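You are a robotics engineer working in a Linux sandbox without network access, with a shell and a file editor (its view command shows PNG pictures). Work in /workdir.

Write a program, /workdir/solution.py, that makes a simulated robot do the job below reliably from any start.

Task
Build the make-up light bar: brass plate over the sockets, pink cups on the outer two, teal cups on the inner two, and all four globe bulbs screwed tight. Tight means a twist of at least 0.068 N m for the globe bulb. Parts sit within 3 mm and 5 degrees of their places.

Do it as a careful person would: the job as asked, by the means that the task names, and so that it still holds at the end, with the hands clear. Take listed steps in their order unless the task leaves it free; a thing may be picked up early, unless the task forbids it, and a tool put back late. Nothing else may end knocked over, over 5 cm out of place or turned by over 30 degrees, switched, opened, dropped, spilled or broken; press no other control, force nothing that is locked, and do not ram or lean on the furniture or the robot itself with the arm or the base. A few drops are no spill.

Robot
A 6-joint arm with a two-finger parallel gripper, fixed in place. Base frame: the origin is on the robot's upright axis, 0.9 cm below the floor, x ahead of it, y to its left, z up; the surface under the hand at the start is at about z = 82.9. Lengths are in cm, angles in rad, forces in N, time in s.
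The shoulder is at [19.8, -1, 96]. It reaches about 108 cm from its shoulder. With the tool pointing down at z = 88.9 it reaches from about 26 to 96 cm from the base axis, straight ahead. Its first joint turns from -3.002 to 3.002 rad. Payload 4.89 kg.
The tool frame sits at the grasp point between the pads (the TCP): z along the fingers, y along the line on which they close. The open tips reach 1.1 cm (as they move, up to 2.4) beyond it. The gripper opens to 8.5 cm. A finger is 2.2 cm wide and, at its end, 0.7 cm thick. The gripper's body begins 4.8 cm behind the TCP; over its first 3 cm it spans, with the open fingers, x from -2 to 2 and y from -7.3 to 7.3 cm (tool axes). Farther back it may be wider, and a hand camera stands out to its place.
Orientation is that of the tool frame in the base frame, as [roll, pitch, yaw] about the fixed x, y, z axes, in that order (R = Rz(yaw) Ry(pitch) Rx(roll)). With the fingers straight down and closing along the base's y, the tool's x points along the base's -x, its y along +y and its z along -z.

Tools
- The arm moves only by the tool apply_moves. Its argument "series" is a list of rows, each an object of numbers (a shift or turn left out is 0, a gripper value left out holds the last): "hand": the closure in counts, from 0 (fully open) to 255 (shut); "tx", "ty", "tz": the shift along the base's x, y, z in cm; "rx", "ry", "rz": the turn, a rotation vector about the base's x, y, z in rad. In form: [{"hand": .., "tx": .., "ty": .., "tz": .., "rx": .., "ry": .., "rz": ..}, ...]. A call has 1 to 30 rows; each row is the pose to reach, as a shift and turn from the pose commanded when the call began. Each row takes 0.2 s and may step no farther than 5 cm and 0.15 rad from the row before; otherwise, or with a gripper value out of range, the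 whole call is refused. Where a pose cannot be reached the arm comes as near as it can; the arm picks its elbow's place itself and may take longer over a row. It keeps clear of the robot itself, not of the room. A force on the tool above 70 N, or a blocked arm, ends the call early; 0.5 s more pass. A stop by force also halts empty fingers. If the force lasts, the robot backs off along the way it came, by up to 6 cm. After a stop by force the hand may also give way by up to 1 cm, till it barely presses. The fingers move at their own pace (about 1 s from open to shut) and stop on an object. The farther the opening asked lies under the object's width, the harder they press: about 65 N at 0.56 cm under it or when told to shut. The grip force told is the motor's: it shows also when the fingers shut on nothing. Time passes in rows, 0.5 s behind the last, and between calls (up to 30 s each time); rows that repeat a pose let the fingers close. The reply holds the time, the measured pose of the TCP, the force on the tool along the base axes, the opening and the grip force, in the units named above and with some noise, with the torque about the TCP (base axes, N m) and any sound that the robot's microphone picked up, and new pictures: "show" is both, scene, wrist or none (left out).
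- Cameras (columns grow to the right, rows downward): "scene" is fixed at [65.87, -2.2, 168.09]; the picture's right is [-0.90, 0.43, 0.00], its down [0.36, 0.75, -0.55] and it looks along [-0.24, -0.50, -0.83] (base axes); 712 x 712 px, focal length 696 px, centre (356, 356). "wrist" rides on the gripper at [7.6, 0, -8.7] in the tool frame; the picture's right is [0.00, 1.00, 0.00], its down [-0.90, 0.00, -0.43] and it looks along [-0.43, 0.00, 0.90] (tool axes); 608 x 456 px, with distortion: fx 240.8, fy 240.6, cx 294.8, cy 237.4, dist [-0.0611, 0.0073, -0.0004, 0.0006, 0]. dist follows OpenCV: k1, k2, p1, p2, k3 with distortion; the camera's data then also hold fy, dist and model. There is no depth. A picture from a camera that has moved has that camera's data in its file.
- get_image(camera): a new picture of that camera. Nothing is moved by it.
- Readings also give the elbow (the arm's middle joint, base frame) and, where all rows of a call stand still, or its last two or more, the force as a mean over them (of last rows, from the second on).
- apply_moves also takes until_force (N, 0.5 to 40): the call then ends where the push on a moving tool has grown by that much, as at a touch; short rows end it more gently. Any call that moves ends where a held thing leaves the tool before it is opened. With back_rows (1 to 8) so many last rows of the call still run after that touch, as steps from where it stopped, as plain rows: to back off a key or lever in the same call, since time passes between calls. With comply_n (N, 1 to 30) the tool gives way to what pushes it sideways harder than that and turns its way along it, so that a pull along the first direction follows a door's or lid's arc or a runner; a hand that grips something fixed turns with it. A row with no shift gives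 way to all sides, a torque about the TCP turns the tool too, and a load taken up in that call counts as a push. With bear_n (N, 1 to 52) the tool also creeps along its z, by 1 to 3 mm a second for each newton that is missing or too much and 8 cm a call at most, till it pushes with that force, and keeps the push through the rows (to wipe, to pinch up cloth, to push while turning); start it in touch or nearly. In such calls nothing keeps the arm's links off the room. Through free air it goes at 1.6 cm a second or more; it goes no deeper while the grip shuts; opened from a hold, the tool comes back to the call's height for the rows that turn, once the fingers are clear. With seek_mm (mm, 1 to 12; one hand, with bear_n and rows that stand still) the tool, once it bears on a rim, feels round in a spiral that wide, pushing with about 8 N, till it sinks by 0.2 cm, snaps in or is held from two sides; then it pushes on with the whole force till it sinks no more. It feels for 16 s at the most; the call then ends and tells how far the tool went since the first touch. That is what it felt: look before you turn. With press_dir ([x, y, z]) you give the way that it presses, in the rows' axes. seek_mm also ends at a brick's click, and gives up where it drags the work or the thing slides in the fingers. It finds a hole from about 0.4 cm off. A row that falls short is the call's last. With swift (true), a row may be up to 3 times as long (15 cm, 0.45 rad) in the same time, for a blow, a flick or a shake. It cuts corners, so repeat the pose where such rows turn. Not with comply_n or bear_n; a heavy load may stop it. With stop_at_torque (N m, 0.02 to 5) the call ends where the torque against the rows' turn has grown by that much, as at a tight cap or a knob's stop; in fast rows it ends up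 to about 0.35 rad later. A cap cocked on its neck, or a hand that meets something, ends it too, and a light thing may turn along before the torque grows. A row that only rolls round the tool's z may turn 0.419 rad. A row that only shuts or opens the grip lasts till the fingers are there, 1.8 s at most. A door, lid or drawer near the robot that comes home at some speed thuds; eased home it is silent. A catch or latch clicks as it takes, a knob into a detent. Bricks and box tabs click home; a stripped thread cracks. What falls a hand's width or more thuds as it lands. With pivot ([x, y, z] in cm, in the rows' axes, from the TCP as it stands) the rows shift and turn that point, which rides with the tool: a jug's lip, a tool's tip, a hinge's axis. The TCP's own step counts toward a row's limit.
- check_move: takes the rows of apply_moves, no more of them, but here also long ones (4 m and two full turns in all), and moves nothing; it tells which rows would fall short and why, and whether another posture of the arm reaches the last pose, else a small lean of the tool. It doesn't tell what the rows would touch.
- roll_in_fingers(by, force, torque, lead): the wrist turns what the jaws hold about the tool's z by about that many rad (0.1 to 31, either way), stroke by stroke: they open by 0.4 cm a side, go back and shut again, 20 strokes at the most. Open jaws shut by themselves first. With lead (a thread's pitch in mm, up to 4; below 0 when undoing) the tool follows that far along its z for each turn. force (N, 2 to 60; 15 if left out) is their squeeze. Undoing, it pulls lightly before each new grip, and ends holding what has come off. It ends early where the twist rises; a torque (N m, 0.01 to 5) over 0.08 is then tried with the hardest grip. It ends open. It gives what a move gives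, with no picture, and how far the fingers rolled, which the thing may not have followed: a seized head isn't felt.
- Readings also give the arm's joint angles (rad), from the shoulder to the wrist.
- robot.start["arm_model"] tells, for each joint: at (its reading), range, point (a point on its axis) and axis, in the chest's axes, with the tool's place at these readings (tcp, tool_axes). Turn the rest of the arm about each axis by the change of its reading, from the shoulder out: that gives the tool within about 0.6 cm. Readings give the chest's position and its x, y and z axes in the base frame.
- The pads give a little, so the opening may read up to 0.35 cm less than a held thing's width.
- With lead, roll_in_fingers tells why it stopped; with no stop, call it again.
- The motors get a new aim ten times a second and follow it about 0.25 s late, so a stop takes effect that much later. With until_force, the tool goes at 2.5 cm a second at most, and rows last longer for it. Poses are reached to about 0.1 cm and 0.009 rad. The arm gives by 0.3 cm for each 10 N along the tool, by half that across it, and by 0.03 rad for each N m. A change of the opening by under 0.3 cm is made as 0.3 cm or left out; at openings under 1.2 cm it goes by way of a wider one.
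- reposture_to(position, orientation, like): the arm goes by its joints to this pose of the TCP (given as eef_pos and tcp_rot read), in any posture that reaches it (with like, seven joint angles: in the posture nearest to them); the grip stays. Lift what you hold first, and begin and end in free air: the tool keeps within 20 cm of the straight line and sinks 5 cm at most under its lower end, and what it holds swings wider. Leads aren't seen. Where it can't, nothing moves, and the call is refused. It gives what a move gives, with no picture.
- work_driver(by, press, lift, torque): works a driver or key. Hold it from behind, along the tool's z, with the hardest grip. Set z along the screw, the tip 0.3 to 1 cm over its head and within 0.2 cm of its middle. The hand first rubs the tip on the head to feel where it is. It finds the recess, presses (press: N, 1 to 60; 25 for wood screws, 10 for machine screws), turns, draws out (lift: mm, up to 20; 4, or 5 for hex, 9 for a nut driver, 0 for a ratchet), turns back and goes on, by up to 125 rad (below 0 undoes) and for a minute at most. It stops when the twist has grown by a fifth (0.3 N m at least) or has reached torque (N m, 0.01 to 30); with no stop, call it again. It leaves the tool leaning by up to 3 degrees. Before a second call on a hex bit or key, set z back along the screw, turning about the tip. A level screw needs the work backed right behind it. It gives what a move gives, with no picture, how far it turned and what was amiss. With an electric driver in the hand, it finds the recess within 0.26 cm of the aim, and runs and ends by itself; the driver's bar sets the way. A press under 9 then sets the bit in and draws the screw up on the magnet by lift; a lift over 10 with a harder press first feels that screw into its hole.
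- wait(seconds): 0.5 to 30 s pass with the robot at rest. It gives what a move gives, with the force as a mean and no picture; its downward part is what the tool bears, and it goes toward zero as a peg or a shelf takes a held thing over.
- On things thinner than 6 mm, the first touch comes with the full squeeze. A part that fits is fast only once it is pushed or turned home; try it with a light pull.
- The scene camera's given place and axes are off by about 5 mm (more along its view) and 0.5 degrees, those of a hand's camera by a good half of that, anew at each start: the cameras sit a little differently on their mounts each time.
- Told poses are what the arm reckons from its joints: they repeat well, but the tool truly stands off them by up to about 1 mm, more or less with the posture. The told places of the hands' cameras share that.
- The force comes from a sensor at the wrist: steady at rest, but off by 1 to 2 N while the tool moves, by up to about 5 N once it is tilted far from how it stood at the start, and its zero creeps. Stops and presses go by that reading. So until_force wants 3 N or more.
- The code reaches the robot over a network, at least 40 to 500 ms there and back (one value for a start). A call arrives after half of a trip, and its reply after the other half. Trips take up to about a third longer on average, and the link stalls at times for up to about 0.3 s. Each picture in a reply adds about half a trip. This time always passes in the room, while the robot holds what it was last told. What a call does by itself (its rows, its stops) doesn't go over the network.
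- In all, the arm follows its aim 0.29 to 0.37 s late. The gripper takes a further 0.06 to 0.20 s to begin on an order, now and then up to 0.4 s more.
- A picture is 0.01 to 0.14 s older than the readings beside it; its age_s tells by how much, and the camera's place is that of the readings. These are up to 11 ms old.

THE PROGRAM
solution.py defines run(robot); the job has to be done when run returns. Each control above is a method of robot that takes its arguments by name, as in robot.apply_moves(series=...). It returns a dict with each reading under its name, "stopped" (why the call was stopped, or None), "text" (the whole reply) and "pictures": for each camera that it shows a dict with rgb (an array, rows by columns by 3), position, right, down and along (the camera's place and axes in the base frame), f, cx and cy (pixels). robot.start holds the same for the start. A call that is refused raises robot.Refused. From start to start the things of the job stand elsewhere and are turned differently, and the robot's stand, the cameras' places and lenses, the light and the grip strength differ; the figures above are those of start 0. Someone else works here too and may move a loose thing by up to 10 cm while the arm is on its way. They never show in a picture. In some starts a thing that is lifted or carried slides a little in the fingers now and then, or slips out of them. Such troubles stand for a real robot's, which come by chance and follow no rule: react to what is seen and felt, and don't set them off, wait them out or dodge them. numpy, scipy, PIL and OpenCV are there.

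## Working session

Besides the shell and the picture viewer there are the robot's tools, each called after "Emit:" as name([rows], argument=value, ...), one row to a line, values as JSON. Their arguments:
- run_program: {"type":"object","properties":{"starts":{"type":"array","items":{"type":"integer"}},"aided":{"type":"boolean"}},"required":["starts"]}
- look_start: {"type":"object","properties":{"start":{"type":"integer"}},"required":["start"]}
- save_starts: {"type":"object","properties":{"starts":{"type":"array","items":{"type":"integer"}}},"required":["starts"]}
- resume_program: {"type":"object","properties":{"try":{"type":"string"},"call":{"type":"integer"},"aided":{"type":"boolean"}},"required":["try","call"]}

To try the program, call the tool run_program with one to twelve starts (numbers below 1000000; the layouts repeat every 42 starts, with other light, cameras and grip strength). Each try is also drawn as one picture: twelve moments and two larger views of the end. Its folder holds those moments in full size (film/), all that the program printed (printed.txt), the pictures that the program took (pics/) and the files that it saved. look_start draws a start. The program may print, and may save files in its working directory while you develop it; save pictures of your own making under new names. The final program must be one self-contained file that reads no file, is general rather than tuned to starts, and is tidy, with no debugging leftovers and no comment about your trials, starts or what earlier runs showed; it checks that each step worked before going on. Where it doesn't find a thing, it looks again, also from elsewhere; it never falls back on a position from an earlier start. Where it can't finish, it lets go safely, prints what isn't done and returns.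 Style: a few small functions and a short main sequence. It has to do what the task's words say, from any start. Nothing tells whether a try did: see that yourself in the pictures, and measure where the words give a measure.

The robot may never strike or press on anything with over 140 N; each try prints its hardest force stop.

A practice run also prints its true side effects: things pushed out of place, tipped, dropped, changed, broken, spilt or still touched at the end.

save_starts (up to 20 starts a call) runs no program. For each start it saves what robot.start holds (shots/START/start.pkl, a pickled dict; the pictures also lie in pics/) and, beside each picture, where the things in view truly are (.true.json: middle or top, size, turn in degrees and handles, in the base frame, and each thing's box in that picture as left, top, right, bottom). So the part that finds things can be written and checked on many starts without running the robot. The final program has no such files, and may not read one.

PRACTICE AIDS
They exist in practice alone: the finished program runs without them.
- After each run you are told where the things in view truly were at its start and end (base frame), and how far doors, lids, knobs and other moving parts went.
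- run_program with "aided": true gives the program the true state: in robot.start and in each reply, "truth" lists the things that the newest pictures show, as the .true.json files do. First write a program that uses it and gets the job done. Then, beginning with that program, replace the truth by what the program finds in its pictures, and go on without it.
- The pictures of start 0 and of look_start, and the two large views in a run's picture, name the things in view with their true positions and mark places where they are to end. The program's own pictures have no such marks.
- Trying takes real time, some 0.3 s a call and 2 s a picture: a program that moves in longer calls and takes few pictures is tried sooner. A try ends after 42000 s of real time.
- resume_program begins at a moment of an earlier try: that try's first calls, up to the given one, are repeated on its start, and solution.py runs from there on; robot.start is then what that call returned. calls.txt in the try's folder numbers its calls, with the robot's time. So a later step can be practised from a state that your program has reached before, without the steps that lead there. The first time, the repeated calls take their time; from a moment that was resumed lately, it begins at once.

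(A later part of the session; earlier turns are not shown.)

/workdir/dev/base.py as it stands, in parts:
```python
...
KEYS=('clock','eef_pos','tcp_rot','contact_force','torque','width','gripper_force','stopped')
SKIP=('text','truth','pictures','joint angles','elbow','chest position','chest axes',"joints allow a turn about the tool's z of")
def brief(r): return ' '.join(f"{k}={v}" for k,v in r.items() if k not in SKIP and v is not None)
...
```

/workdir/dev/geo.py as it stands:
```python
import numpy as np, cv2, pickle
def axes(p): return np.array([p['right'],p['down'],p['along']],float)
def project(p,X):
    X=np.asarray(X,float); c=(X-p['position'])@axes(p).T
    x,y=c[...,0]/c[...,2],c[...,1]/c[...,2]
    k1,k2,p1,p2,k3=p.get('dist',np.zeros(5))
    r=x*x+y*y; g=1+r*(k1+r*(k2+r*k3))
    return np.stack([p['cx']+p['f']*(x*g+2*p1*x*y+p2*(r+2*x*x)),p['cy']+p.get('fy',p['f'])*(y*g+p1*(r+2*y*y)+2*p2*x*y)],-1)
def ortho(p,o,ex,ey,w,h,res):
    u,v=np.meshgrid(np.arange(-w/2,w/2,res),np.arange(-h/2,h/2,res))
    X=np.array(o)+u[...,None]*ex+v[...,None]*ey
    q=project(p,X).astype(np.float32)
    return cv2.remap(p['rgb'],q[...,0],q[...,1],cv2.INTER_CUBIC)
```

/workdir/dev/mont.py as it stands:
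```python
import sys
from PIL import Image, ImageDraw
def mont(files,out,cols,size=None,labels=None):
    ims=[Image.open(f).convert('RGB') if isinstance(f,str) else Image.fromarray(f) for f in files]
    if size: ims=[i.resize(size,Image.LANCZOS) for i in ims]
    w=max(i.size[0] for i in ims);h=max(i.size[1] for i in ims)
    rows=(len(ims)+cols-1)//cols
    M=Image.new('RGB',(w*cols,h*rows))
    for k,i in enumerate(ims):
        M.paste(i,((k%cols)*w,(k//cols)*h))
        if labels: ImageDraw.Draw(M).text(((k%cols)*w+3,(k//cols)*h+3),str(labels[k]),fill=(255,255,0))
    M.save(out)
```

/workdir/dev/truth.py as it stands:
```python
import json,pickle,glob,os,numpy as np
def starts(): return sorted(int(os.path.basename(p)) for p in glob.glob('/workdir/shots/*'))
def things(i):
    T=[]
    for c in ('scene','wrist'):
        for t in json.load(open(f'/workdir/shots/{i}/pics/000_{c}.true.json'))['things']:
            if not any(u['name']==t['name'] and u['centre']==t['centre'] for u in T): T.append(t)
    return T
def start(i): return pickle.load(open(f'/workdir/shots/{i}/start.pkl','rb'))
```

View /workdir/dev/m1.png

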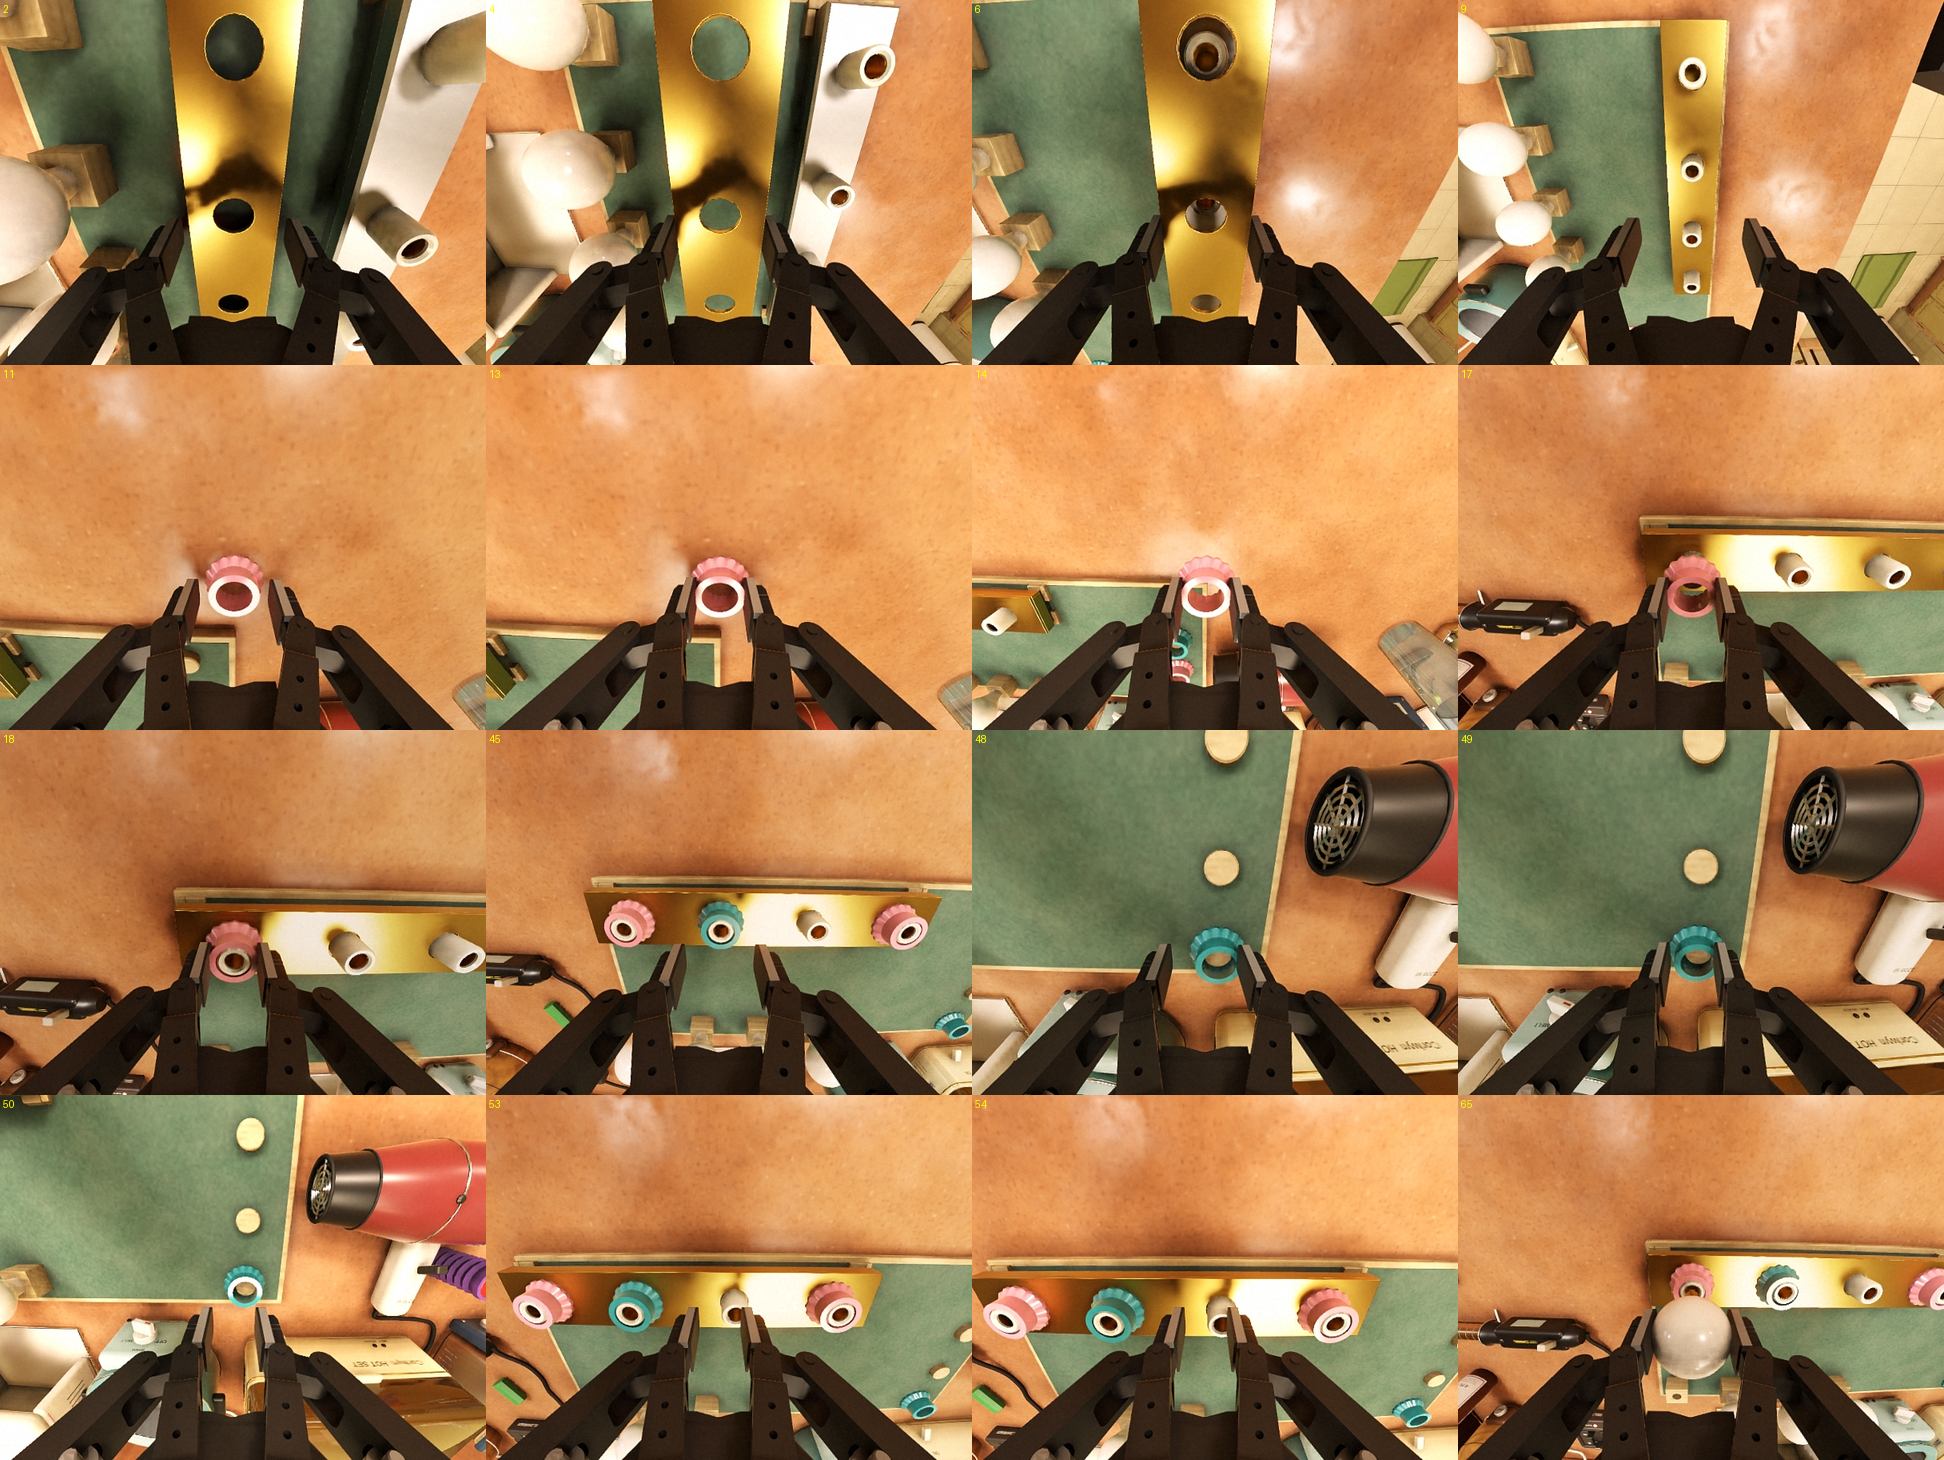

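```bash
cd /workdir/dev; cat > t1.py <<'E'
from geo import *
from mont import *
ims=[]
for i,(x,y) in ((11,(292,275)),(48,(305,280)),(45,(175,240)),(53,(440,265)),(65,(295,290)),(4,(110,210))):
    im=np.array(Image.open(f'../runs/009_start0/pics/{i:03d}_wrist.png').convert('RGB')); r=60 if i not in(65,4) else 90
    ims.append(cv2.resize(im[max(0,y-r):y+r,max(0,x-r):x+r],(420,420),interpolation=cv2.INTER_CUBIC))
mont(ims,'m1.png',3)
E
python t1.py
```

```text
(no output)
```

View /workdir/dev/m1.png

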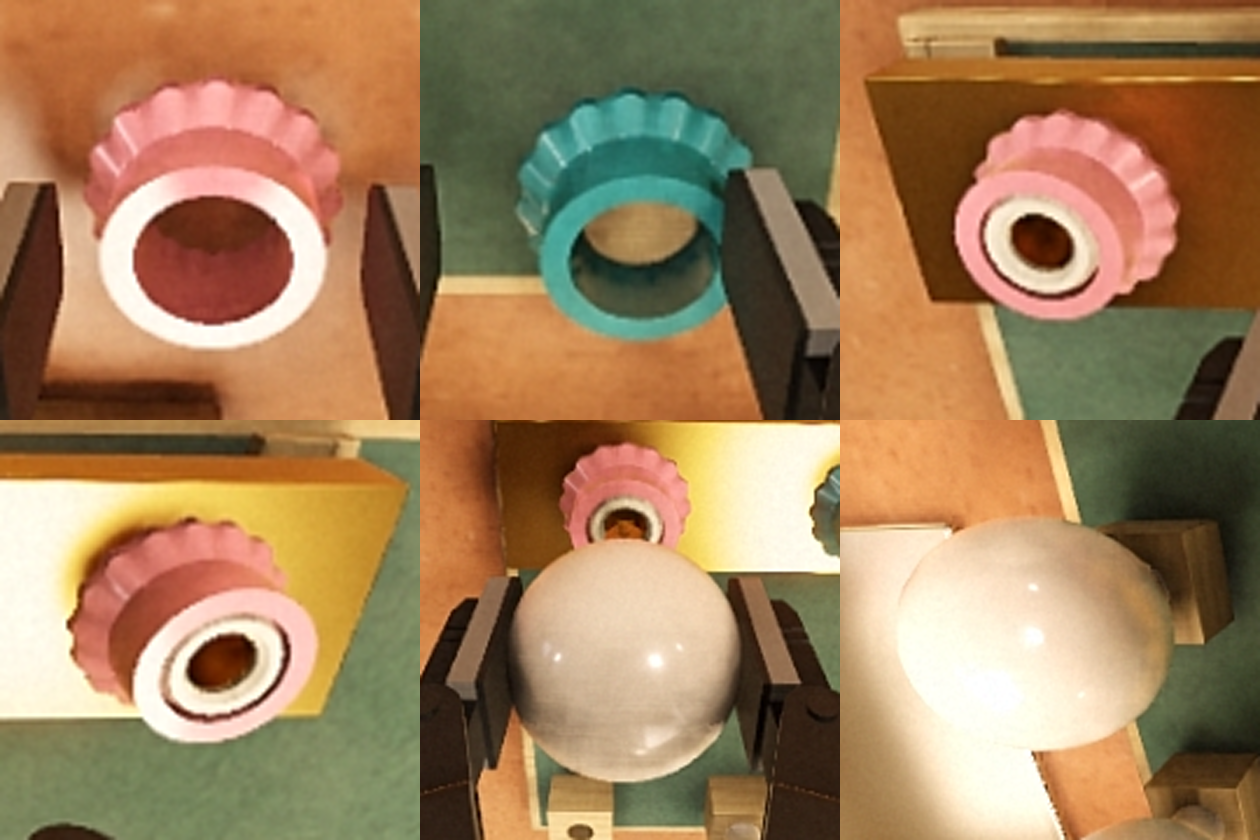

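```bash
mkdir -p /workdir/src; cd /workdir/dev; cat > t2.py <<'E'
from truth import *
from geo import *
from mont import *
np.set_printoptions(precision=2,suppress=True,linewidth=200)
# colour statistics of board, table, cups, bulbs in scene pictures
def hsv(p,X):
    q=project(p,X).reshape(-1,2).round().astype(int)
    ok=(q[:,0]>=0)&(q[:,1]>=0)&(q[:,0]<p['rgb'].shape[1])&(q[:,1]<p['rgb'].shape[0])
    if not ok.any(): return np.zeros(3)
    c=np.median(p['rgb'][q[ok,1],q[ok,0]],0)
    return cv2.cvtColor(np.float32(c)[None,None]/255,cv2.COLOR_RGB2HSV)[0,0]
for i in starts():
    T=things(i); s=start(i)
    pl=[t for t in T if 'plate' in t['name']][0]; c=np.array(pl['centre'])-[0,0,.75]; a=np.radians(pl['yaw']+180)
    K=np.array([[np.cos(a),-np.sin(a),0],[np.sin(a),np.cos(a),0],[0,0,1]])
    W=lambda *x:c+K@x
    p=s['pictures']['scene']
    g=np.random.randn(50,3)*[1,1,0]
    print(i,'board',hsv(p,W(24,0,0)+g),'table',hsv(p,W(20,22,-1.2)+g),'bulb',hsv(p,W(9.2,-9.2,5.8)+g*.5),'z0',c[2].round(1))
E
python t2.py | awk 'NR%2==0'
```

```text
1 board [94.29  0.34  0.48] table [32.73  0.63  0.79] bulb [62.5   0.11  0.87] z0 83.0
3 board [93.13  0.34  0.38] table [26.35  0.63  0.72] bulb [47.73  0.1   0.86] z0 83.0
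5 board [88.33  0.31  0.45] table [32.    0.59  0.8 ] bulb [34.29  0.22  0.93] z0 82.2
7 board [97.41  0.37  0.45] table [28.82  0.56  0.71] bulb [74.4   0.11  0.9 ] z0 84.0
9 board [99.76  0.29  0.56] table [36.88  0.56  0.76] bulb [88.42  0.08  0.96] z0 83.0
11 board [104.75   0.26   0.45] table [32.73  0.51  0.76] bulb [91.58  0.04  0.87] z0 83.6
13 board [95.    0.25  0.47] table [26.6  0.5  0.8] bulb [32.31  0.16  0.79] z0 83.0
15 board [92.9   0.33  0.37] table [22.47  0.55  0.79] bulb [26.54  0.12  0.85] z0 83.2
17 board [97.24  0.23  0.49] table [26.    0.46  0.77] bulb [18.46  0.06  0.89] z0 82.8
19 board [98.1   0.32  0.39] table [35.79  0.59  0.76] bulb [66.32  0.09  0.85] z0 83.6
21 board [81.76  0.39  0.45] table [27.89  0.51  0.88] bulb [46.67  0.18  1.  ] z0 83.0
23 board [77.92  0.33  0.46] table [30.    0.62  0.78] bulb [32.05  0.17  0.86] z0 84.0
25 board [90.81  0.31  0.47] table [27.25  0.51  0.84] bulb [41.74  0.1   0.91] z0 82.2
27 board [95.    0.32  0.59] table [38.92  0.55  0.79] bulb [79.13  0.14  0.98] z0 83.2
29 board [96.34  0.32  0.44] table [32.85  0.31  0.85] bulb [51.67  0.08  0.92] z0 82.2
31 board [81.29  0.32  0.38] table [24.66  0.36  0.88] bulb [25.07  0.14  0.95] z0 83.6
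33 board [97.36  0.23  0.45] table [30.3   0.5   0.78] bulb [43.24  0.17  0.78] z0 82.6
35 board [80.63  0.29  0.44] table [27.32  0.56  0.9 ] bulb [15.    0.14  0.91] z0 84.0
37 board [108.95   0.31   0.49] table [42.28  0.53  0.71] bulb [98.4   0.12  0.83] z0 83.4
39 board [92.73  0.27  0.48] table [27.66  0.35  0.79] bulb [33.16  0.08  0.89] z0 82.4
41 board [76.9   0.3   0.46] table [27.69  0.63  0.93] bulb [17.65  0.13  1.  ] z0 82.8
43 board [96.67  0.41  0.52] table [34.5   0.47  0.84] bulb [72.35  0.14  0.93] z0 83.0
50 board [81.43  0.37  0.44] table [24.83  0.61  0.85] bulb [28.5   0.17  0.91] z0 83.4
91 board [85.45  0.29  0.44] table [31.39  0.55  0.76] bulb [36.   0.1  0.9] z0 84.0
133 board [90.    0.31  0.4 ] table [27.01  0.64  0.77] bulb [35.62  0.16  0.8 ] z0 84.0
```

```bash
cd /workdir/src; cat > a_head.py <<'E'
"""Builds the make-up light bar: brass plate, pink and teal cups, four bulbs screwed tight.

Lengths are in cm, angles in rad. A pose is a position and a 3 x 3 matrix of axes.
"""
import cv2
import numpy as np
from scipy.optimize import least_squares
from scipy.spatial.transform import Rotation

UP = np.array([0.0, 0.0, 1.0])
RNG = np.random.default_rng(0)

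# The kit's nominal measures; heights count from the top of its board.
TABLE_Z, BOARD_SIZE, BOARD_THICK = 82.9, (55.0, 25.0), 1.2
PITCH, SOCKET_TOP, SOCKET_RADII = 8.5, 4.55, (0.65, 1.15)
PLATE_SIZE, PLATE_THICK, PLATE_SEAT, HOLE_RADIUS = (34.0, 5.6), 1.5, 2.5, 1.24
CUP_HEIGHT, CUP_RADII, SKIRT_RADIUS = 2.0, (1.2, 1.65), 2.1
GLOBE_RADIUS, STEM, GLOBE_IN_HOLDER, LEAD = 2.5, 5.4, 5.8, 0.254


class Trouble(Exception):
    """A step did not work out."""


# ---------------------------------------------------------------- geometry

def unit(v):
    return v / np.linalg.norm(v, axis=-1, keepdims=True)


def level(heading):
    """The level direction at this angle from the base's x."""
    return np.stack([np.cos(heading), np.sin(heading), 0 * heading], -1)


def bearing(v):
    return np.arctan2(v[1], v[0])


def turn(rotation_vector):
    return Rotation.from_rotvec(rotation_vector).as_matrix()


def circle(centre, radius, axis=UP, count=32):
    """A circle as short strokes (..., count, 2, 3); centre and axis may be arrays of them."""
    u = unit(np.cross(axis, [0.6, 0.8, 0.0]))
    v = np.cross(axis, u)
    angle = (np.arange(count)[:, None] * 2 * np.pi / count + [-0.01, 0.01])[..., None]
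    centre, u, v = (a[..., None, None, :] for a in (centre, u, v))
    return centre + radius * (u * np.cos(angle) + v * np.sin(angle))


def rims(centre, radii, axis=UP):
    return np.concatenate([circle(centre, r, axis) for r in radii], -3)

E
cat > b_view.py <<'E'

# ---------------------------------------------------------------- pictures

class View:
    """A picture with its camera; `mount` is a small shift and turn of that camera."""

    def __init__(self, picture, mount=np.zeros(6)):
        self.picture = picture
        told = np.array([picture[k] for k in ("right", "down", "along")], float)
        self.eye = picture["position"] + mount[:3] @ told
        self.axes = turn(mount[3:]) @ told
        self.edge_fields = {}

    def project(self, points):
        p = self.picture
        local = ((points - self.eye) @ self.axes.T).astype(np.float32)
        depth = np.maximum(local[..., 2], 0.1)
        x, y = local[..., 0] / depth, local[..., 1] / depth
        k1, k2, p1, p2 = map(float, p.get("dist", np.zeros(5))[:4])
        r = np.minimum(x * x + y * y, 4)
        gain = 1 + r * (k1 + r * k2)
        return np.stack([p["cx"] + p["f"] * (x * gain + 2 * p1 * x * y + p2 * (r + 2 * x * x)),
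                         p["cy"] + p.get("fy", p["f"]) * (y * gain + p1 * (r + 2 * y * y) + 2 * p2 * x * y)], -1)

    @staticmethod
    def read(layer, pixels):
        """The layer's values at these pixels; zero outside the picture."""
        grid = pixels.reshape(len(pixels), -1, 2).astype(np.float32)
        values = cv2.remap(layer, grid, None, cv2.INTER_LINEAR)
        return values.reshape(pixels.shape[:-1] + layer.shape[2:])

    def colour(self, points):
        return self.read(self.picture["rgb"].astype(np.float32) / 255, self.project(points))

    def edges(self, blur):
        """Edge strength against its surroundings, as a vector at twice the gradient's angle."""
        if blur not in self.edge_fields:
            image = cv2.GaussianBlur(self.picture["rgb"].astype(np.float32), (0, 0), blur)
            gy, gx = np.gradient(image, axis=(0, 1))
            energy = (gx * gx + gy * gy).sum(-1) + 1e-6
            around = cv2.GaussianBlur(energy, (0, 0), 2.5 * blur) + (4 / blur) ** 2
            field = np.dstack([(gx * gx - gy * gy).sum(-1), (2 * gx * gy).sum(-1)])
            self.edge_fields[blur] = field / np.sqrt(energy * around)[..., None]
        return self.edge_fields[blur]

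    def match(self, strokes, blur=0.8):
        """How well each stroke lies on an edge: about 1 on a clear one, 0 on none."""
        ends = self.project(strokes)
        edge = self.read(self.edges(blur), ends.mean(-2))
        dx, dy = np.moveaxis(ends[..., 1, :] - ends[..., 0, :], -1, 0)
        along = edge[..., 0] * (dy * dy - dx * dx) - edge[..., 1] * 2 * dx * dy
        return np.maximum(along / (dx * dx + dy * dy + 1e-9), 0)


def hue_within(rgb, low, high, saturation):
    hsv = cv2.cvtColor(rgb.reshape(-1, 1, 3).astype(np.float32), cv2.COLOR_RGB2HSV).reshape(rgb.shape)
    return ((hsv[..., 0] - low) % 360 < (high - low) % 360) & (hsv[..., 1] > saturation) & (hsv[..., 2] > 0.1)


def plane_grid(centre, reach, step):
    """Points (rows along y, columns along x) of a level square round the centre."""
    x, y = np.meshgrid(*[np.arange(-reach, reach + step / 2, step)] * 2)
    return centre + np.dstack([x, y, 0 * x])


def find_board(view):
    """The middle of the green board and the heading of its length, or None."""
    grid = plane_grid(np.array([20.0, 0.0, TABLE_Z]), 130, 1.0)
    green = hue_within(view.colour(grid), 60, 160, 0.12).astype(np.float32)
    patch = plane_grid(np.zeros(3), 38, 1.0)
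    best = (0.35, None, None)
    for heading in np.radians(np.arange(0, 180, 2)):
        beyond = np.maximum(abs(patch @ level(heading)) - BOARD_SIZE[0] / 2,
                            abs(patch @ level(heading + np.pi / 2)) - BOARD_SIZE[1] / 2)
        inside, border, around = beyond < 0, (beyond > -3) & (beyond < 0), (beyond > 0) & (beyond < 4)
        kernel = (inside / inside.sum() + border / border.sum()) / 2 - around / around.sum()
        score = cv2.filter2D(green, -1, kernel, borderType=cv2.BORDER_CONSTANT)
        if score.max() > best[0]:
            best = (score.max(), grid.reshape(-1, 3)[score.argmax()], heading)
    return best

E
cd ../dev; cat > t3.py <<'E'
from truth import *
import time
exec(open('../src/a_head.py').read()+open('../src/b_view.py').read())
np.set_printoptions(precision=2,suppress=True,linewidth=200)
for i in starts():
    T=things(i); s=start(i)
    pl=[t for t in T if 'plate' in t['name']][0]; c=np.array(pl['centre'])-[0,0,.75]; a=np.radians(pl['yaw']+180)
    K=turn(a*UP); t=time.time()
    o=[]
    for cam in ('scene','wrist'):
        sc,m,h=find_board(View(s['pictures'][cam]))
        o.append(None if m is None else (round(float(sc),2),((m-c)@K-[9.7,0,0])[:2],round(float((np.degrees(h-a)+90)%180-90))))
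    print(i,*o,round(time.time()-t,1))
E
python t3.py
```

```text
0 (0.5, array([-0.2 , -0.65]), -1) None 0.5
1 (0.45, array([1.07, 2.26]), -6) None 0.4
2 (0.48, array([0.08, 0.31]), -3) (0.4, array([0.08, 0.31]), -1) 0.4
3 (0.4, array([-1.62,  1.04]), 1) None 0.4
4 (0.45, array([-0.09,  0.41]), -2) None 0.5
5 (0.45, array([-0.62, -0.63]), 0) None 0.4
6 (0.45, array([1.14, 2.91]), -6) None 0.4
7 (0.5, array([-1.16, -1.01]), 2) (0.36, array([ 0.21, -0.64]), -2) 0.4
8 (0.5, array([0.62, 0.2 ]), -1) None 0.4
9 (0.47, array([0.63, 1.82]), -3) (0.4, array([-0.38,  0.84]), -3) 0.4
10 (0.45, array([0.31, 1.65]), 1) None 0.4
11 (0.4, array([ 0.47, -3.93]), 8) None 0.4
12 (0.46, array([0.18, 1.27]), -1) (0.44, array([0.2 , 0.27]), -3) 0.4
13 (0.41, array([ 0.37, -1.05]), 2) (0.47, array([ 0.4 , -0.05]), -2) 0.4
14 (0.43, array([0.26, 1.02]), -7) (0.35, array([-5.84,  2.71]), -7) 0.4
15 (0.43, array([0.6, 0.8]), 0) None 0.4
16 (0.42, array([0.18, 0.63]), 0) (0.35, array([-0.67,  1.76]), 0) 0.4
17 (0.47, array([0.4 , 0.87]), -4) None 0.4
18 (0.61, array([-0.2 , -0.43]), 2) None 0.4
19 (0.41, array([-0.1 ,  2.03]), -7) (0.41, array([1.2 , 0.21]), -1) 0.5
20 (0.4, array([-0.25, -3.04]), 9) None 0.4
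21 (0.49, array([-0.88,  1.09]), -4) (0.44, array([-0.11, -0.1 ]), 0) 0.4
22 (0.49, array([-0.3,  0.4]), 0) None 0.4
23 (0.44, array([0.68, 0.3 ]), -2) (0.44, array([1.89, 1.03]), -4) 0.4
24 (0.46, array([-1.02,  0.95]), -3) None 0.4
25 (0.46, array([0.8 , 2.15]), -7) (0.36, array([-0.2,  2.1]), -3) 0.4
26 (0.44, array([-0.57,  1.77]), -7) None 0.4
27 (0.47, array([-0.17, -1.14]), 2) None 0.4
28 (0.43, array([-0.87, -0.37]), 0) (0.42, array([-0.84,  1.05]), -2) 0.4
29 (0.44, array([-1.01,  0.46]), -1) None 0.4
30 (0.43, array([1.38, 1.88]), -7) (0.41, array([0.81, 1.06]), -3) 0.4
31 (0.44, array([-1.63,  0.17]), -1) None 0.4
32 (0.45, array([-0.99,  0.55]), -3) (0.38, array([0.03, 1.53]), -1) 0.4
33 (0.48, array([-2.13,  0.17]), 0) (0.38, array([-0.92,  0.9 ]), -2) 0.4
34 (0.38, array([-0.69,  0.85]), 0) (0.36, array([0.3 , 0.72]), 0) 0.4
35 (0.48, array([-0.19,  1.41]), -6) (0.4, array([1.  , 0.64]), -2) 0.4
36 (0.44, array([-0.79,  0.15]), 0) (0.46, array([1.18, 0.5 ]), -2) 0.4
37 (0.49, array([-0.58, -1.18]), 0) None 0.4
38 (0.45, array([-0.08,  1.28]), -7) None 0.4
39 (0.45, array([1.19, 2.86]), -7) None 0.4
40 (0.5, array([-1.24,  0.87]), -5) None 0.4
41 (0.43, array([0.67, 2.7 ]), -8) None 0.4
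42 (0.45, array([-0.2 , -0.65]), 1) (0.37, array([1. , 0.1]), 1) 0.4
43 (0.52, array([ 0.  , -1.59]), 4) None 0.4
49 (0.45, array([-0.66, -0.14]), 0) (0.48, array([0.71, 0.23]), -2) 0.4
50 (0.41, array([-0.37,  0.11]), -3) None 0.4
84 (0.48, array([-0.95,  0.55]), -1) (0.39, array([ 1.75, -1.1 ]), -1) 0.4
91 (0.44, array([0.34, 1.59]), -4) None 0.4
92 (0.47, array([-2.37, -0.06]), -1) None 0.4
133 (0.41, array([ 2.44, -0.77]), 2) (0.38, array([ 1.07, -1.14]), 0) 0.4
134 (0.44, array([0.45, 2.19]), -7) None 0.4
```

```bash
cd /workdir/dev; cat > t4.py <<'E'
from truth import *
from mont import *
import time
exec(open('../src/a_head.py').read()+open('../src/b_view.py').read())
np.set_printoptions(precision=2,suppress=True,linewidth=200)
H=lambda c:cv2.cvtColor(np.float32(c).reshape(-1,1,3),cv2.COLOR_RGB2HSV)[:,0]
ims=[];lab=[]
for i in starts():
    T=things(i); s=start(i)
    pl=[t for t in T if 'plate' in t['name']][0]; c=np.array(pl['centre'])-[0,0,.75]; a=np.radians(pl['yaw']+180)
    K=turn(a*UP); v=View(s['pictures']['wrist'])
    cups=sorted([t for t in T if 'socket cup' in t['name']],key=lambda t:-((np.array(t['centre'])-c)@K)[1])
    for k,t in enumerate(cups):
        q=v.project(np.array(t['centre']))
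        if 20<q[0]<588 and 20<q[1]<275:
            x,y=q.astype(int); ims.append(cv2.resize(v.picture['rgb'][y-20:y+20,x-20:x+20],(120,120),interpolation=cv2.INTER_CUBIC)); lab.append(f'{i}.{k}')
    q=v.project(c+K@[24,0,0])
mont(ims,'m1.png',12,None,lab)
E
python t4.py
```

```text
(no output)
```

View /workdir/dev/m1.png

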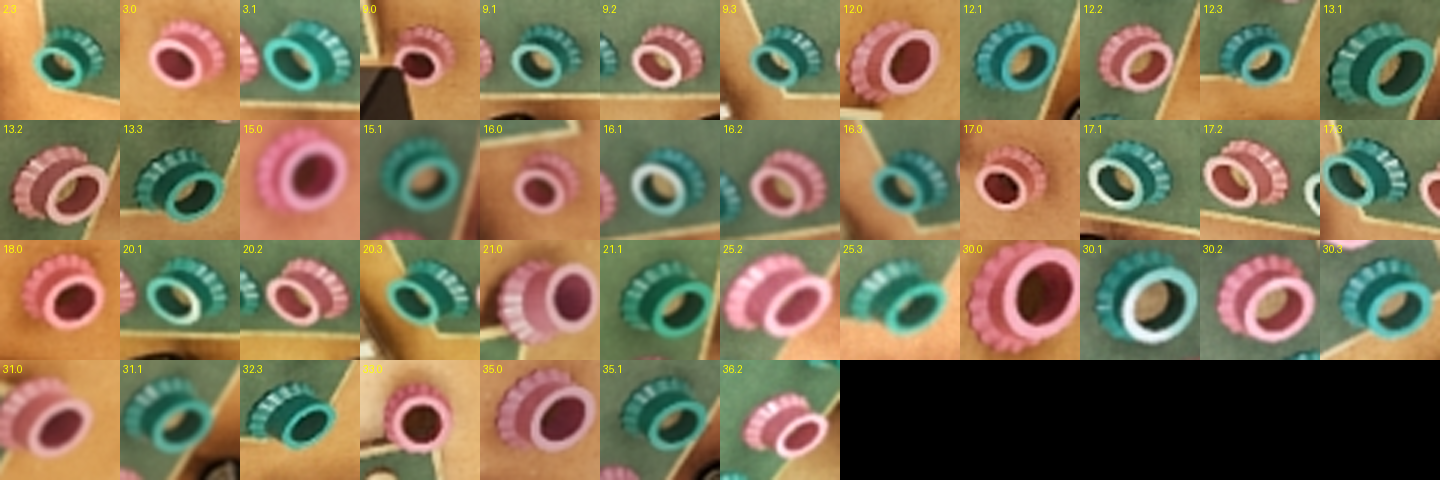

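```bash
cd /workdir; df -h . | tail -1; du -sh runs shots; cat dev/e6.py | head -60; grep -v '^$' runs/011_start0/printed.txt | cut -c1-260 | tail -32; python - <<'E'
import pickle
L=pickle.load(open('/workdir/runs/012_start0/log.pkl','rb'))
print([ (k,type(v).__name__) for k,v in L[0][2]['pictures']['wrist'].items()])
print(L[2][2]['text'][:900])
E
```

```text
/dev/vda        252G  1.8G   80G   3% /
202M	runs
176M	shots

def run(robot):
    a=Arm(robot)
    def say(t,r,n=None): print(len(a.log),t,brief(r),tr(r,n,a.p) if n else '')
    p0=np.array([*S[0,:2],a.p[2]]); yaw=ang+np.pi/2
    def turn(by,n,dz=0,**k):
        nonlocal yaw
        d=np.array([p0[0],p0[1],a.cp[2]+dz])-a.cp
        rows=[dict(tx=d[0]*(i+1)/n,ty=d[1]*(i+1)/n,tz=d[2]*(i+1)/n,rz=-by*(i+1)/n) for i in range(n)]
        r=a.call('apply_moves',series=rows,**k)
        a.cp=a.cp+d; a.cR=Rot.from_rotvec([0,0,-by]).as_matrix()@a.cR
        if r['stopped']: a.sync()
        return r
    for s in range(7):
        for j in range(2):
            say('turn',turn(1.25,9,-.254*1.25/6.283,stop_at_torque=.05,show='wrist'),'bulb')
        a.go(w=6,hold=2); turn(-2.5,17); say('regrip',a.go(w=4.7,hold=2))
    for j in range(3):
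        say('turn',turn(.35,3,-.254*.35/6.283,show='wrist'),'bulb')
    for j in range(16):
        say('fine',turn(.04,1,0,show='none')); say('   w',a.call('wait',seconds=.5))
    a.go(w=6,hold=2)
    say('up',a.go(a.cp+6*Z,w=6.5,show='both'),'bulb')
    a.save()
40    w clock=219.6 eef_pos=[26.1, -51.64, 92.88] tcp_rot=[3.138, 0.003, 0.726] contact_force=[0.3, 0.1, -0.5] mean force=[-0.02, 0.11, -0.24] torque=[-0.03, 0.05, 0.01] width=4.96 gripper_force=15.8 
41 fine clock=220.6 eef_pos=[26.1, -51.64, 92.87] tcp_rot=[3.138, 0.003, 0.681] contact_force=[-0.4, 0.2, -0.6] torque=[-0.05, -0.03, 0.06] width=4.96 gripper_force=15.7 
42    w clock=221.7 eef_pos=[26.1, -51.63, 92.87] tcp_rot=[3.138, 0.003, 0.681] contact_force=[-0.5, 0.2, -0.5] mean force=[-0.22, 0.06, -0.43] torque=[-0.04, -0.05, 0.04] width=4.96 gripper_force=16.4 
43 fine clock=222.7 eef_pos=[26.1, -51.63, 92.87] tcp_rot=[3.138, 0.003, 0.646] contact_force=[-0.1, -0.2, -0.2] torque=[0.03, 0.01, 0.04] width=4.96 gripper_force=16.1 
44    w clock=223.8 eef_pos=[26.1, -51.63, 92.87] tcp_rot=[3.138, 0.003, 0.646] contact_force=[0.1, 0.0, -0.5] mean force=[-0.22, -0.22, -0.32] torque=[0.02, 0.02, 0.05] width=4.96 gripper_force=15.9 
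45 fine clock=224.8 eef_pos=[26.1, -51.63, 92.87] tcp_rot=[3.138, 0.004, 0.6] contact_force=[0.0, 0.3, 0.3] torque=[-0.04, 0.02, 0.05] width=4.96 gripper_force=16.2 
46    w clock=225.9 eef_pos=[26.1, -51.63, 92.87] tcp_rot=[3.138, 0.004, 0.6] contact_force=[0.0, 0.1, 0.1] mean force=[0.04, 0.0, -0.05] torque=[-0.01, 0.04, 0.05] width=4.96 gripper_force=15.9 
47 fine clock=226.9 eef_pos=[26.1, -51.63, 92.87] tcp_rot=[3.138, 0.003, 0.567] contact_force=[-0.1, 0.1, -0.1] torque=[-0.02, 0.0, 0.06] width=4.96 gripper_force=16.3 
48    w clock=228.0 eef_pos=[26.1, -51.63, 92.87] tcp_rot=[3.138, 0.003, 0.567] contact_force=[-0.1, 0.0, 0.1] mean force=[-0.05, 0.15, -0.08] torque=[-0.01, 0.0, 0.05] width=4.96 gripper_force=16.1 
49 fine clock=229.0 eef_pos=[26.1, -51.63, 92.87] tcp_rot=[3.138, 0.004, 0.524] contact_force=[0.3, 0.1, 0.2] torque=[-0.04, 0.07, 0.06] width=4.96 gripper_force=15.8 
50    w clock=230.1 eef_pos=[26.1, -51.63, 92.87] tcp_rot=[3.138, 0.004, 0.524] contact_force=[0.1, 0.3, 0.0] mean force=[0.12, 0.39, 0.0] torque=[-0.04, 0.03, 0.05] width=4.96 gripper_force=16.0 
51 fine clock=231.1 eef_pos=[26.1, -51.63, 92.87] tcp_rot=[3.138, 0.003, 0.484] contact_force=[0.1, 0.6, 0.0] torque=[-0.07, 0.03, 0.07] width=4.96 gripper_force=15.4 
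52    w clock=232.2 eef_pos=[26.1, -51.63, 92.87] tcp_rot=[3.138, 0.003, 0.484] contact_force=[0.2, 0.3, 0.1] mean force=[0.14, 0.3, -0.13] torque=[-0.03, 0.05, 0.06] width=4.96 gripper_force=15.4 
53 fine clock=233.2 eef_pos=[26.1, -51.61, 92.86] tcp_rot=[3.138, 0.003, 0.465] contact_force=[-0.7, 0.8, -0.2] torque=[-0.06, 0.01, 0.82] width=4.96 gripper_force=16.1 
54    w clock=234.3 eef_pos=[26.1, -51.6, 92.86] tcp_rot=[3.138, 0.003, 0.465] contact_force=[-0.6, 1.0, -0.2] mean force=[-0.71, 0.78, -0.1] torque=[-0.04, 0.03, 0.79] width=4.96 gripper_force=16.0 
55 fine clock=235.3 eef_pos=[26.06, -51.58, 92.85] tcp_rot=[3.14, 0.004, 0.431] contact_force=[-2.7, 0.8, 0.0] torque=[0.0, -0.02, 0.96] width=4.96 gripper_force=15.5 
56    w clock=236.4 eef_pos=[26.07, -51.58, 92.85] tcp_rot=[3.14, 0.004, 0.431] contact_force=[-2.5, 0.6, -0.4] mean force=[-2.64, 0.8, -0.18] torque=[0.02, 0.01, 0.96] width=4.96 gripper_force=16.4 
57 fine clock=237.4 eef_pos=[26.03, -51.59, 92.85] tcp_rot=[3.14, 0.005, 0.389] contact_force=[-4.4, 1.5, -0.7] torque=[-0.01, 0.03, 0.95] width=4.96 gripper_force=16.2 
58    w clock=238.5 eef_pos=[26.04, -51.59, 92.85] tcp_rot=[3.14, 0.006, 0.387] contact_force=[-4.4, 1.1, -0.3] mean force=[-4.25, 1.24, -0.52] torque=[0.05, 0.02, 0.93] width=4.96 gripper_force=15.8 
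59 fine clock=239.5 eef_pos=[26.02, -51.61, 92.86] tcp_rot=[3.138, 0.002, 0.353] contact_force=[-3.6, 1.7, -0.9] torque=[-0.11, 0.04, 0.94] width=4.96 gripper_force=16.4 
60    w clock=240.6 eef_pos=[26.03, -51.6, 92.85] tcp_rot=[3.138, 0.002, 0.351] contact_force=[-3.9, 2.0, 0.0] mean force=[-3.74, 1.84, -0.25] torque=[-0.07, 0.01, 0.91] width=4.96 gripper_force=15.8 
61 fine clock=241.6 eef_pos=[26.01, -51.6, 92.85] tcp_rot=[3.14, 0.003, 0.309] contact_force=[-4.2, 2.3, -0.8] torque=[-0.09, 0.04, 0.95] width=4.96 gripper_force=16.0 
62    w clock=242.7 eef_pos=[26.01, -51.6, 92.85] tcp_rot=[3.14, 0.003, 0.307] contact_force=[-4.2, 1.9, -0.4] mean force=[-4.09, 2.06, -0.55] torque=[-0.04, 0.03, 0.94] width=4.96 gripper_force=16.1 
63 fine clock=243.7 eef_pos=[26.0, -51.6, 92.87] tcp_rot=[3.138, 0.0, 0.267] contact_force=[-3.5, 1.5, -0.3] torque=[-0.03, 0.09, 0.95] width=4.96 gripper_force=16.4 
64    w clock=244.8 eef_pos=[26.0, -51.6, 92.87] tcp_rot=[3.138, 0.002, 0.265] contact_force=[-3.4, 1.7, -0.3] mean force=[-3.55, 1.79, -0.36] torque=[0.0, 0.07, 0.82] width=4.96 gripper_force=16.1 
65 fine clock=245.8 eef_pos=[26.0, -51.6, 92.87] tcp_rot=[3.138, 0.002, 0.234] contact_force=[-3.6, 1.6, 0.3] torque=[0.03, 0.07, 0.95] width=4.96 gripper_force=15.8 
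66    w clock=246.9 eef_pos=[26.0, -51.6, 92.87] tcp_rot=[3.138, 0.002, 0.234] contact_force=[-3.7, 1.7, -0.1] mean force=[-3.79, 1.81, -0.14] torque=[0.04, 0.05, 0.94] width=4.96 gripper_force=16.1 
67 fine clock=247.9 eef_pos=[26.05, -51.62, 92.88] tcp_rot=[-3.142, 0.005, 0.19] contact_force=[-4.6, 2.4, -0.2] torque=[0.06, 0.06, 0.96] width=4.96 gripper_force=15.6 
68    w clock=249.0 eef_pos=[26.05, -51.62, 92.88] tcp_rot=[-3.142, 0.005, 0.19] contact_force=[-4.6, 2.6, -0.2] mean force=[-4.92, 2.53, -0.17] torque=[0.03, 0.06, 0.95] width=4.96 gripper_force=16.1 
69 fine clock=250.0 eef_pos=[26.08, -51.62, 92.86] tcp_rot=[3.139, 0.002, 0.15] contact_force=[-3.1, 1.5, -0.3] torque=[0.01, 0.03, 0.94] width=4.96 gripper_force=15.5 
70    w clock=251.1 eef_pos=[26.08, -51.61, 92.86] tcp_rot=[3.139, 0.002, 0.148] contact_force=[-2.9, 1.5, -0.4] mean force=[-2.98, 1.67, -0.38] torque=[0.01, 0.05, 0.92] width=4.96 gripper_force=16.1 
72 up clock=254.1 eef_pos=[26.15, -51.6, 98.83] tcp_rot=[3.14, 0.002, 0.122] contact_force=[0.0, 0.1, -0.3] torque=[-0.02, -0.01, -0.02] width=6.53 gripper_force=0.1 ([26.2, -51.6, 90.9], -167.0, 0, [87.0, 94.9])
[('position', 'ndarray'), ('right', 'ndarray'), ('down', 'ndarray'), ('along', 'ndarray'), ('f', 'float'), ('cx', 'float'), ('cy', 'float'), ('fy', 'float'), ('dist', 'ndarray'), ('model', 'str'), ('age_s', 'float'), ('rgb', 'ndarray')]
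clock: 41.2
eef_pos: [26.19, -51.59, 89.93]
tcp_rot: [3.14, 0.0, 1.801]
contact_force: [-0.8, 0.6, 0.7]
torque: [-0.09, -0.01, 0.02]
width: 3.28
gripper_force: 34.6
joint angles: [-1.443, 0.281, 0.0, 1.908, 2.189, 1.569, -0.103]
elbow: [8.19, -11.62, 136.79]
joints allow a turn about the tool's z of: [3.142, -2.967]
chest position: [-0.01, 0.01, 96.01]
chest axes: [[1.0, 0.0, 0.0], [0.0, 1.0, 0.0], [0.0, 0.0, 1.0]]
stopped in row 12: the force on the tool changed by as much as was asked; the commanded pose now lies on the row's line, as far along as the tool got
```

```bash
cd /workdir/src; python - <<'E'
s=open('a_head.py').read()
a=s.index('def circle(')
s=s[:a]+'''def wrap(angle):
    return (angle + np.pi) % (2 * np.pi) - np.pi


class Pose:
    """A position with three axes (the columns of a matrix); both may be arrays of them."""

    def __init__(self, position, axes=np.eye(3)):
        self.position, self.axes = np.asarray(position, float), axes

    def __matmul__(self, other):
        return Pose(self.point(other.position), self.axes @ other.axes)

    def __add__(self, shift):
        return Pose(self.position + shift, self.axes)

    def point(self, local):
        return self.position + (self.axes @ np.asarray(local, float)[..., None])[..., 0]

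    def inverse(self):
        return Pose(-self.axes.T @ self.position, self.axes.T)

    def tilt(self):
        return np.arccos(min(abs(self.axes[2, 2]), 1.0))


def downward(heading, lean=0.0):
    """Tool axes with the fingers down and the camera toward the heading, leaning that way."""
    x = level(heading)
    return turn(lean * np.cross(UP, x)) @ np.column_stack([x, np.cross(x, UP), -UP])


def circle(centre, radius, axis=UP, count=32):
    """A circle as short strokes (..., count, 2, 3)."""
    u = unit(np.cross(axis, [0.6, 0.8, 0.0]))
    v = np.cross(axis, u)
    angle = (np.arange(count)[:, None] * 2 * np.pi / count + [-0.01, 0.01])[..., None]
    centre, u, v = (a[..., None, None, :] for a in (centre, radius * u, radius * v))
    return centre + u * np.cos(angle) + v * np.sin(angle)


def rigid(*strokes):
    """The outline of a thing whose edges are these strokes in its own frame."""
    strokes = np.concatenate(strokes)

    def outline(pose, eye):
        points = strokes.reshape(-1, 3) @ np.swapaxes(pose.axes, -1, -2) + pose.position[..., None, :]
        return points.reshape(points.shape[:-2] + strokes.shape)
    return outline


def line(start, end, count):
    return np.linspace(start, end, count)[:, None] + np.outer([-0.01, 0.01], unit(np.subtract(end, start)))


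def globe_outline(pose, eye):
    ray = pose.position - eye
    shrink = 1 - GLOBE_RADIUS ** 2 / (ray * ray).sum(-1, keepdims=True)
    return circle(eye + ray * shrink, GLOBE_RADIUS * np.sqrt(shrink), unit(ray), 64)


ROW = np.outer(np.arange(4) - 1.5, [PITCH, 0, 0])
socket_outline = rigid(*(circle(0 * UP, r) for r in SOCKET_RADII))
cup_outline = rigid(*(circle(0 * UP, r) for r in CUP_RADII), circle(-CUP_HEIGHT * UP, SKIRT_RADIUS, count=16))
plate_outline = rigid(*(circle(hole, HOLE_RADIUS) for hole in ROW),
                      *(line([-16, y, 0], [16, y, 0], 24) for y in (-PLATE_SIZE[1] / 2, PLATE_SIZE[1] / 2)))

'''
open('a_head.py','w').write(s)
s=open('b_view.py').read()
s=s.replace("best = (0.35, None, None)","best = (0.25, None, None)").replace("    return best\n","    return best[1:]\n")
s+='''
def fit(views, outline, guess, reach, along=None):
    """The pose near the guess whose outline lies best on the views' edges, and how well it does.

    reach: how far to search, as shifts along and turns about the axes `along` (the guess's own).
    """
    along = guess.axes if along is None else along

    def posed(change):
        return Pose(guess.position + change[..., :3] @ along.T, turn(change[..., 3:] @ along.T) @ guess.axes)

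    reach = np.array(reach, float)
    pool = reach * RNG.uniform(-1, 1, (3000, 6)) * RNG.uniform(0.3, 1, (3000, 1)) ** 0.5
    for blur in [2.5] * 3 + [1.5] * 4 + [0.9] * 9:
        poses = posed(pool)
        score = np.mean([view.match(outline(poses, view.eye), blur).mean(-1) for view in views], 0)
        best = pool[np.argsort(-score)[:30]]
        a, b, c = best[RNG.integers(30, size=(3, 400))]
        children = a + (b - c) * RNG.uniform(0, 1, (400, 1)) + reach * RNG.normal(0, 0.01 * blur, (400, 6))
        pool = np.vstack([best, np.clip(children, -reach, reach)])
    return posed(best[:8].mean(0)), score.max()


def peaks(score, grid, floor):
    """The places of the score's local maxima, best first."""
    top = (score >= cv2.dilate(score, np.ones((11, 11)))) & (score > floor)
    return grid[top][np.argsort(-score[top])][:40]


def row_among(points):
    """Four of the points that stand in a line at the sockets' pitch, or None."""
    for i, end in enumerate(points):
        for start in points[:i]:
            row = np.linspace(start, end, 4)
            gaps = np.linalg.norm(row[:, None] - points, axis=-1).min(1)
            if abs(np.linalg.norm(end - start) / (3 * PITCH) - 1) < 0.09 and gaps.max() < 0.4:
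                return row
    return None


def bores(view, centre, reach):
    """Places near the centre, at its height, that show a dark bore in a white ring."""
    grid = plane_grid(centre, reach, 0.1)
    blue = view.colour(grid)[..., 2].copy()
    ring = cv2.circle(np.zeros((19, 19), np.uint8), (9, 9), 9, 1)
    return peaks(cv2.erode(blue, ring) - cv2.blur(blue, (7, 7)), grid, 0.08)


def see_socket(view, guess, reach):
    """The middle of the socket's top near the guess, taken at the guess's height, or None."""
    for spot in bores(view, guess, reach + 1)[:1]:
        pose, quality = fit([view], socket_outline, Pose(spot), (0.25, 0.25, 0, 0, 0, 0))
        if quality > 0.35:
            return pose.position
    return None

'''
open('b_view.py','w').write(s)
E
cat > c_arm.py <<'E'

# ---------------------------------------------------------------- the arm

class Arm:
    """Moves the tool to absolute poses and keeps track of the pose last commanded."""

    def __init__(self, robot):
        self.robot, self.reply = robot, robot.start
        self.foot = np.add(robot.start["chest position"], robot.start["arm_model"]["point"][0])
        self.aim = self.tool
        self.mount = np.zeros(6)

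    @property
    def tool(self):
        return Pose(self.reply["eef_pos"], Rotation.from_euler("xyz", self.reply["tcp_rot"]).as_matrix())

    def facing(self, point):
        """The heading from the point to the robot; the wrist's range lies round it."""
        return bearing(self.foot - point)

    def way_to(self, pose):
        return np.r_[pose.position - self.aim.position, Rotation.from_matrix(pose.axes @ self.aim.axes.T).as_rotvec()]

    def send(self, way, count, opening=None, rest=0, **options):
        """Go the way (a shift and a turn) in so many rows; tells whether it was stopped."""
        rows = [as_row(way * min(i / count, 1), opening) for i in range(1, count + rest + 1)]
        start = self.aim
        self.reply = self.robot.apply_moves(series=rows, **options)
        stopped = bool(self.reply["stopped"])
        if stopped:
            scaled = way * [1, 1, 1, 10, 10, 10] * [1, 1, 1, 10, 10, 10]
            went = self.way_to(self.tool)
            went[3:] += np.round((way[5] / 2 - went[5]) / (2 * np.pi)) * 2 * np.pi * UP
            way = way * (went @ scaled) / max(way @ scaled, 1e-9)
        self.aim = Pose(start.position + way[:3], turn(way[3:]) @ start.axes)
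        if "bear_n" in options or np.linalg.norm(self.aim.position - self.tool.position) > 0.3:
            self.aim = self.tool
        return stopped

    def move(self, pose, opening=None, step=4.0, **options):
        """Go straight to the pose, turning the way round that the wrist allows."""
        before, after = (self.facing(p.position) for p in (self.aim, pose))
        swing = (wrap(after - before) + wrap(bearing(pose.axes[:, 0]) - after)
                 - wrap(bearing(self.aim.axes[:, 0]) - before))
        if abs(swing) > 2.8:
            self.move(Pose((self.aim.position + pose.position) / 2, turn(swing / 2 * UP) @ self.aim.axes), opening)
        way = self.way_to(pose)
        count = np.ceil(max(np.linalg.norm(way[:3]) / step, np.linalg.norm(way[3:]) / 0.14, 1))
        stopped = self.send(way, int(min(count, 28)), opening, **options)
        if "until_force" not in options and np.linalg.norm(pose.position - self.tool.position) > 0.5:
            raise Trouble(self.reply["stopped"] or "the hand did not get where it was sent")
        return stopped

    def feel_to(self, pose, force=5.0):
        """Go gently toward the pose; tells whether something was touched on the way."""
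        return self.move(pose, step=0.3, until_force=force)

    def grip(self, opening):
        self.send(np.zeros(6), 1, opening, rest=2)
        return self.reply["width"]

    def look(self, pose=None, opening=None):
        """The hand camera's view from the pose, once the arm is still."""
        self.move(pose or self.aim, opening, rest=2, show="wrist")
        return View(self.reply["pictures"]["wrist"], self.mount)

    def reaches(self, pose):
        spare = 2 * level(self.facing(pose.position))
        return not self.robot.check_move(series=[as_row(self.way_to(pose + -spare))])["would fall short"]

    def stand_off(self, point, offset, heading):
        """A tool pose that has the point at this offset: upright, or leaning if it is too far."""
        for lean in (0, 0.2, 0.35, 0.5, 0.6):
            axes = downward(self.facing(point) if lean else heading, lean)
            pose = Pose(point - axes @ offset, axes)
            if self.reaches(pose):
                return pose
        raise Trouble("out of reach")


def as_row(way, opening=None):
    row = dict(zip(("tx", "ty", "tz", "rx", "ry", "rz"), map(float, way)))
    if opening is not None:
        row["hand"] = float(np.clip(255 * (1 - opening / 8.51), 0, 255))
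    return row

E
cd /workdir; python - <<'E'
import pickle,glob
for f in sorted(glob.glob('runs/*/log.pkl')):
    for n,k,r in pickle.load(open(f,'rb')):
        if n=='check_move': print(f,{a:b for a,b in r.items() if a!='pictures'})
E
```

```text
(no output)
```

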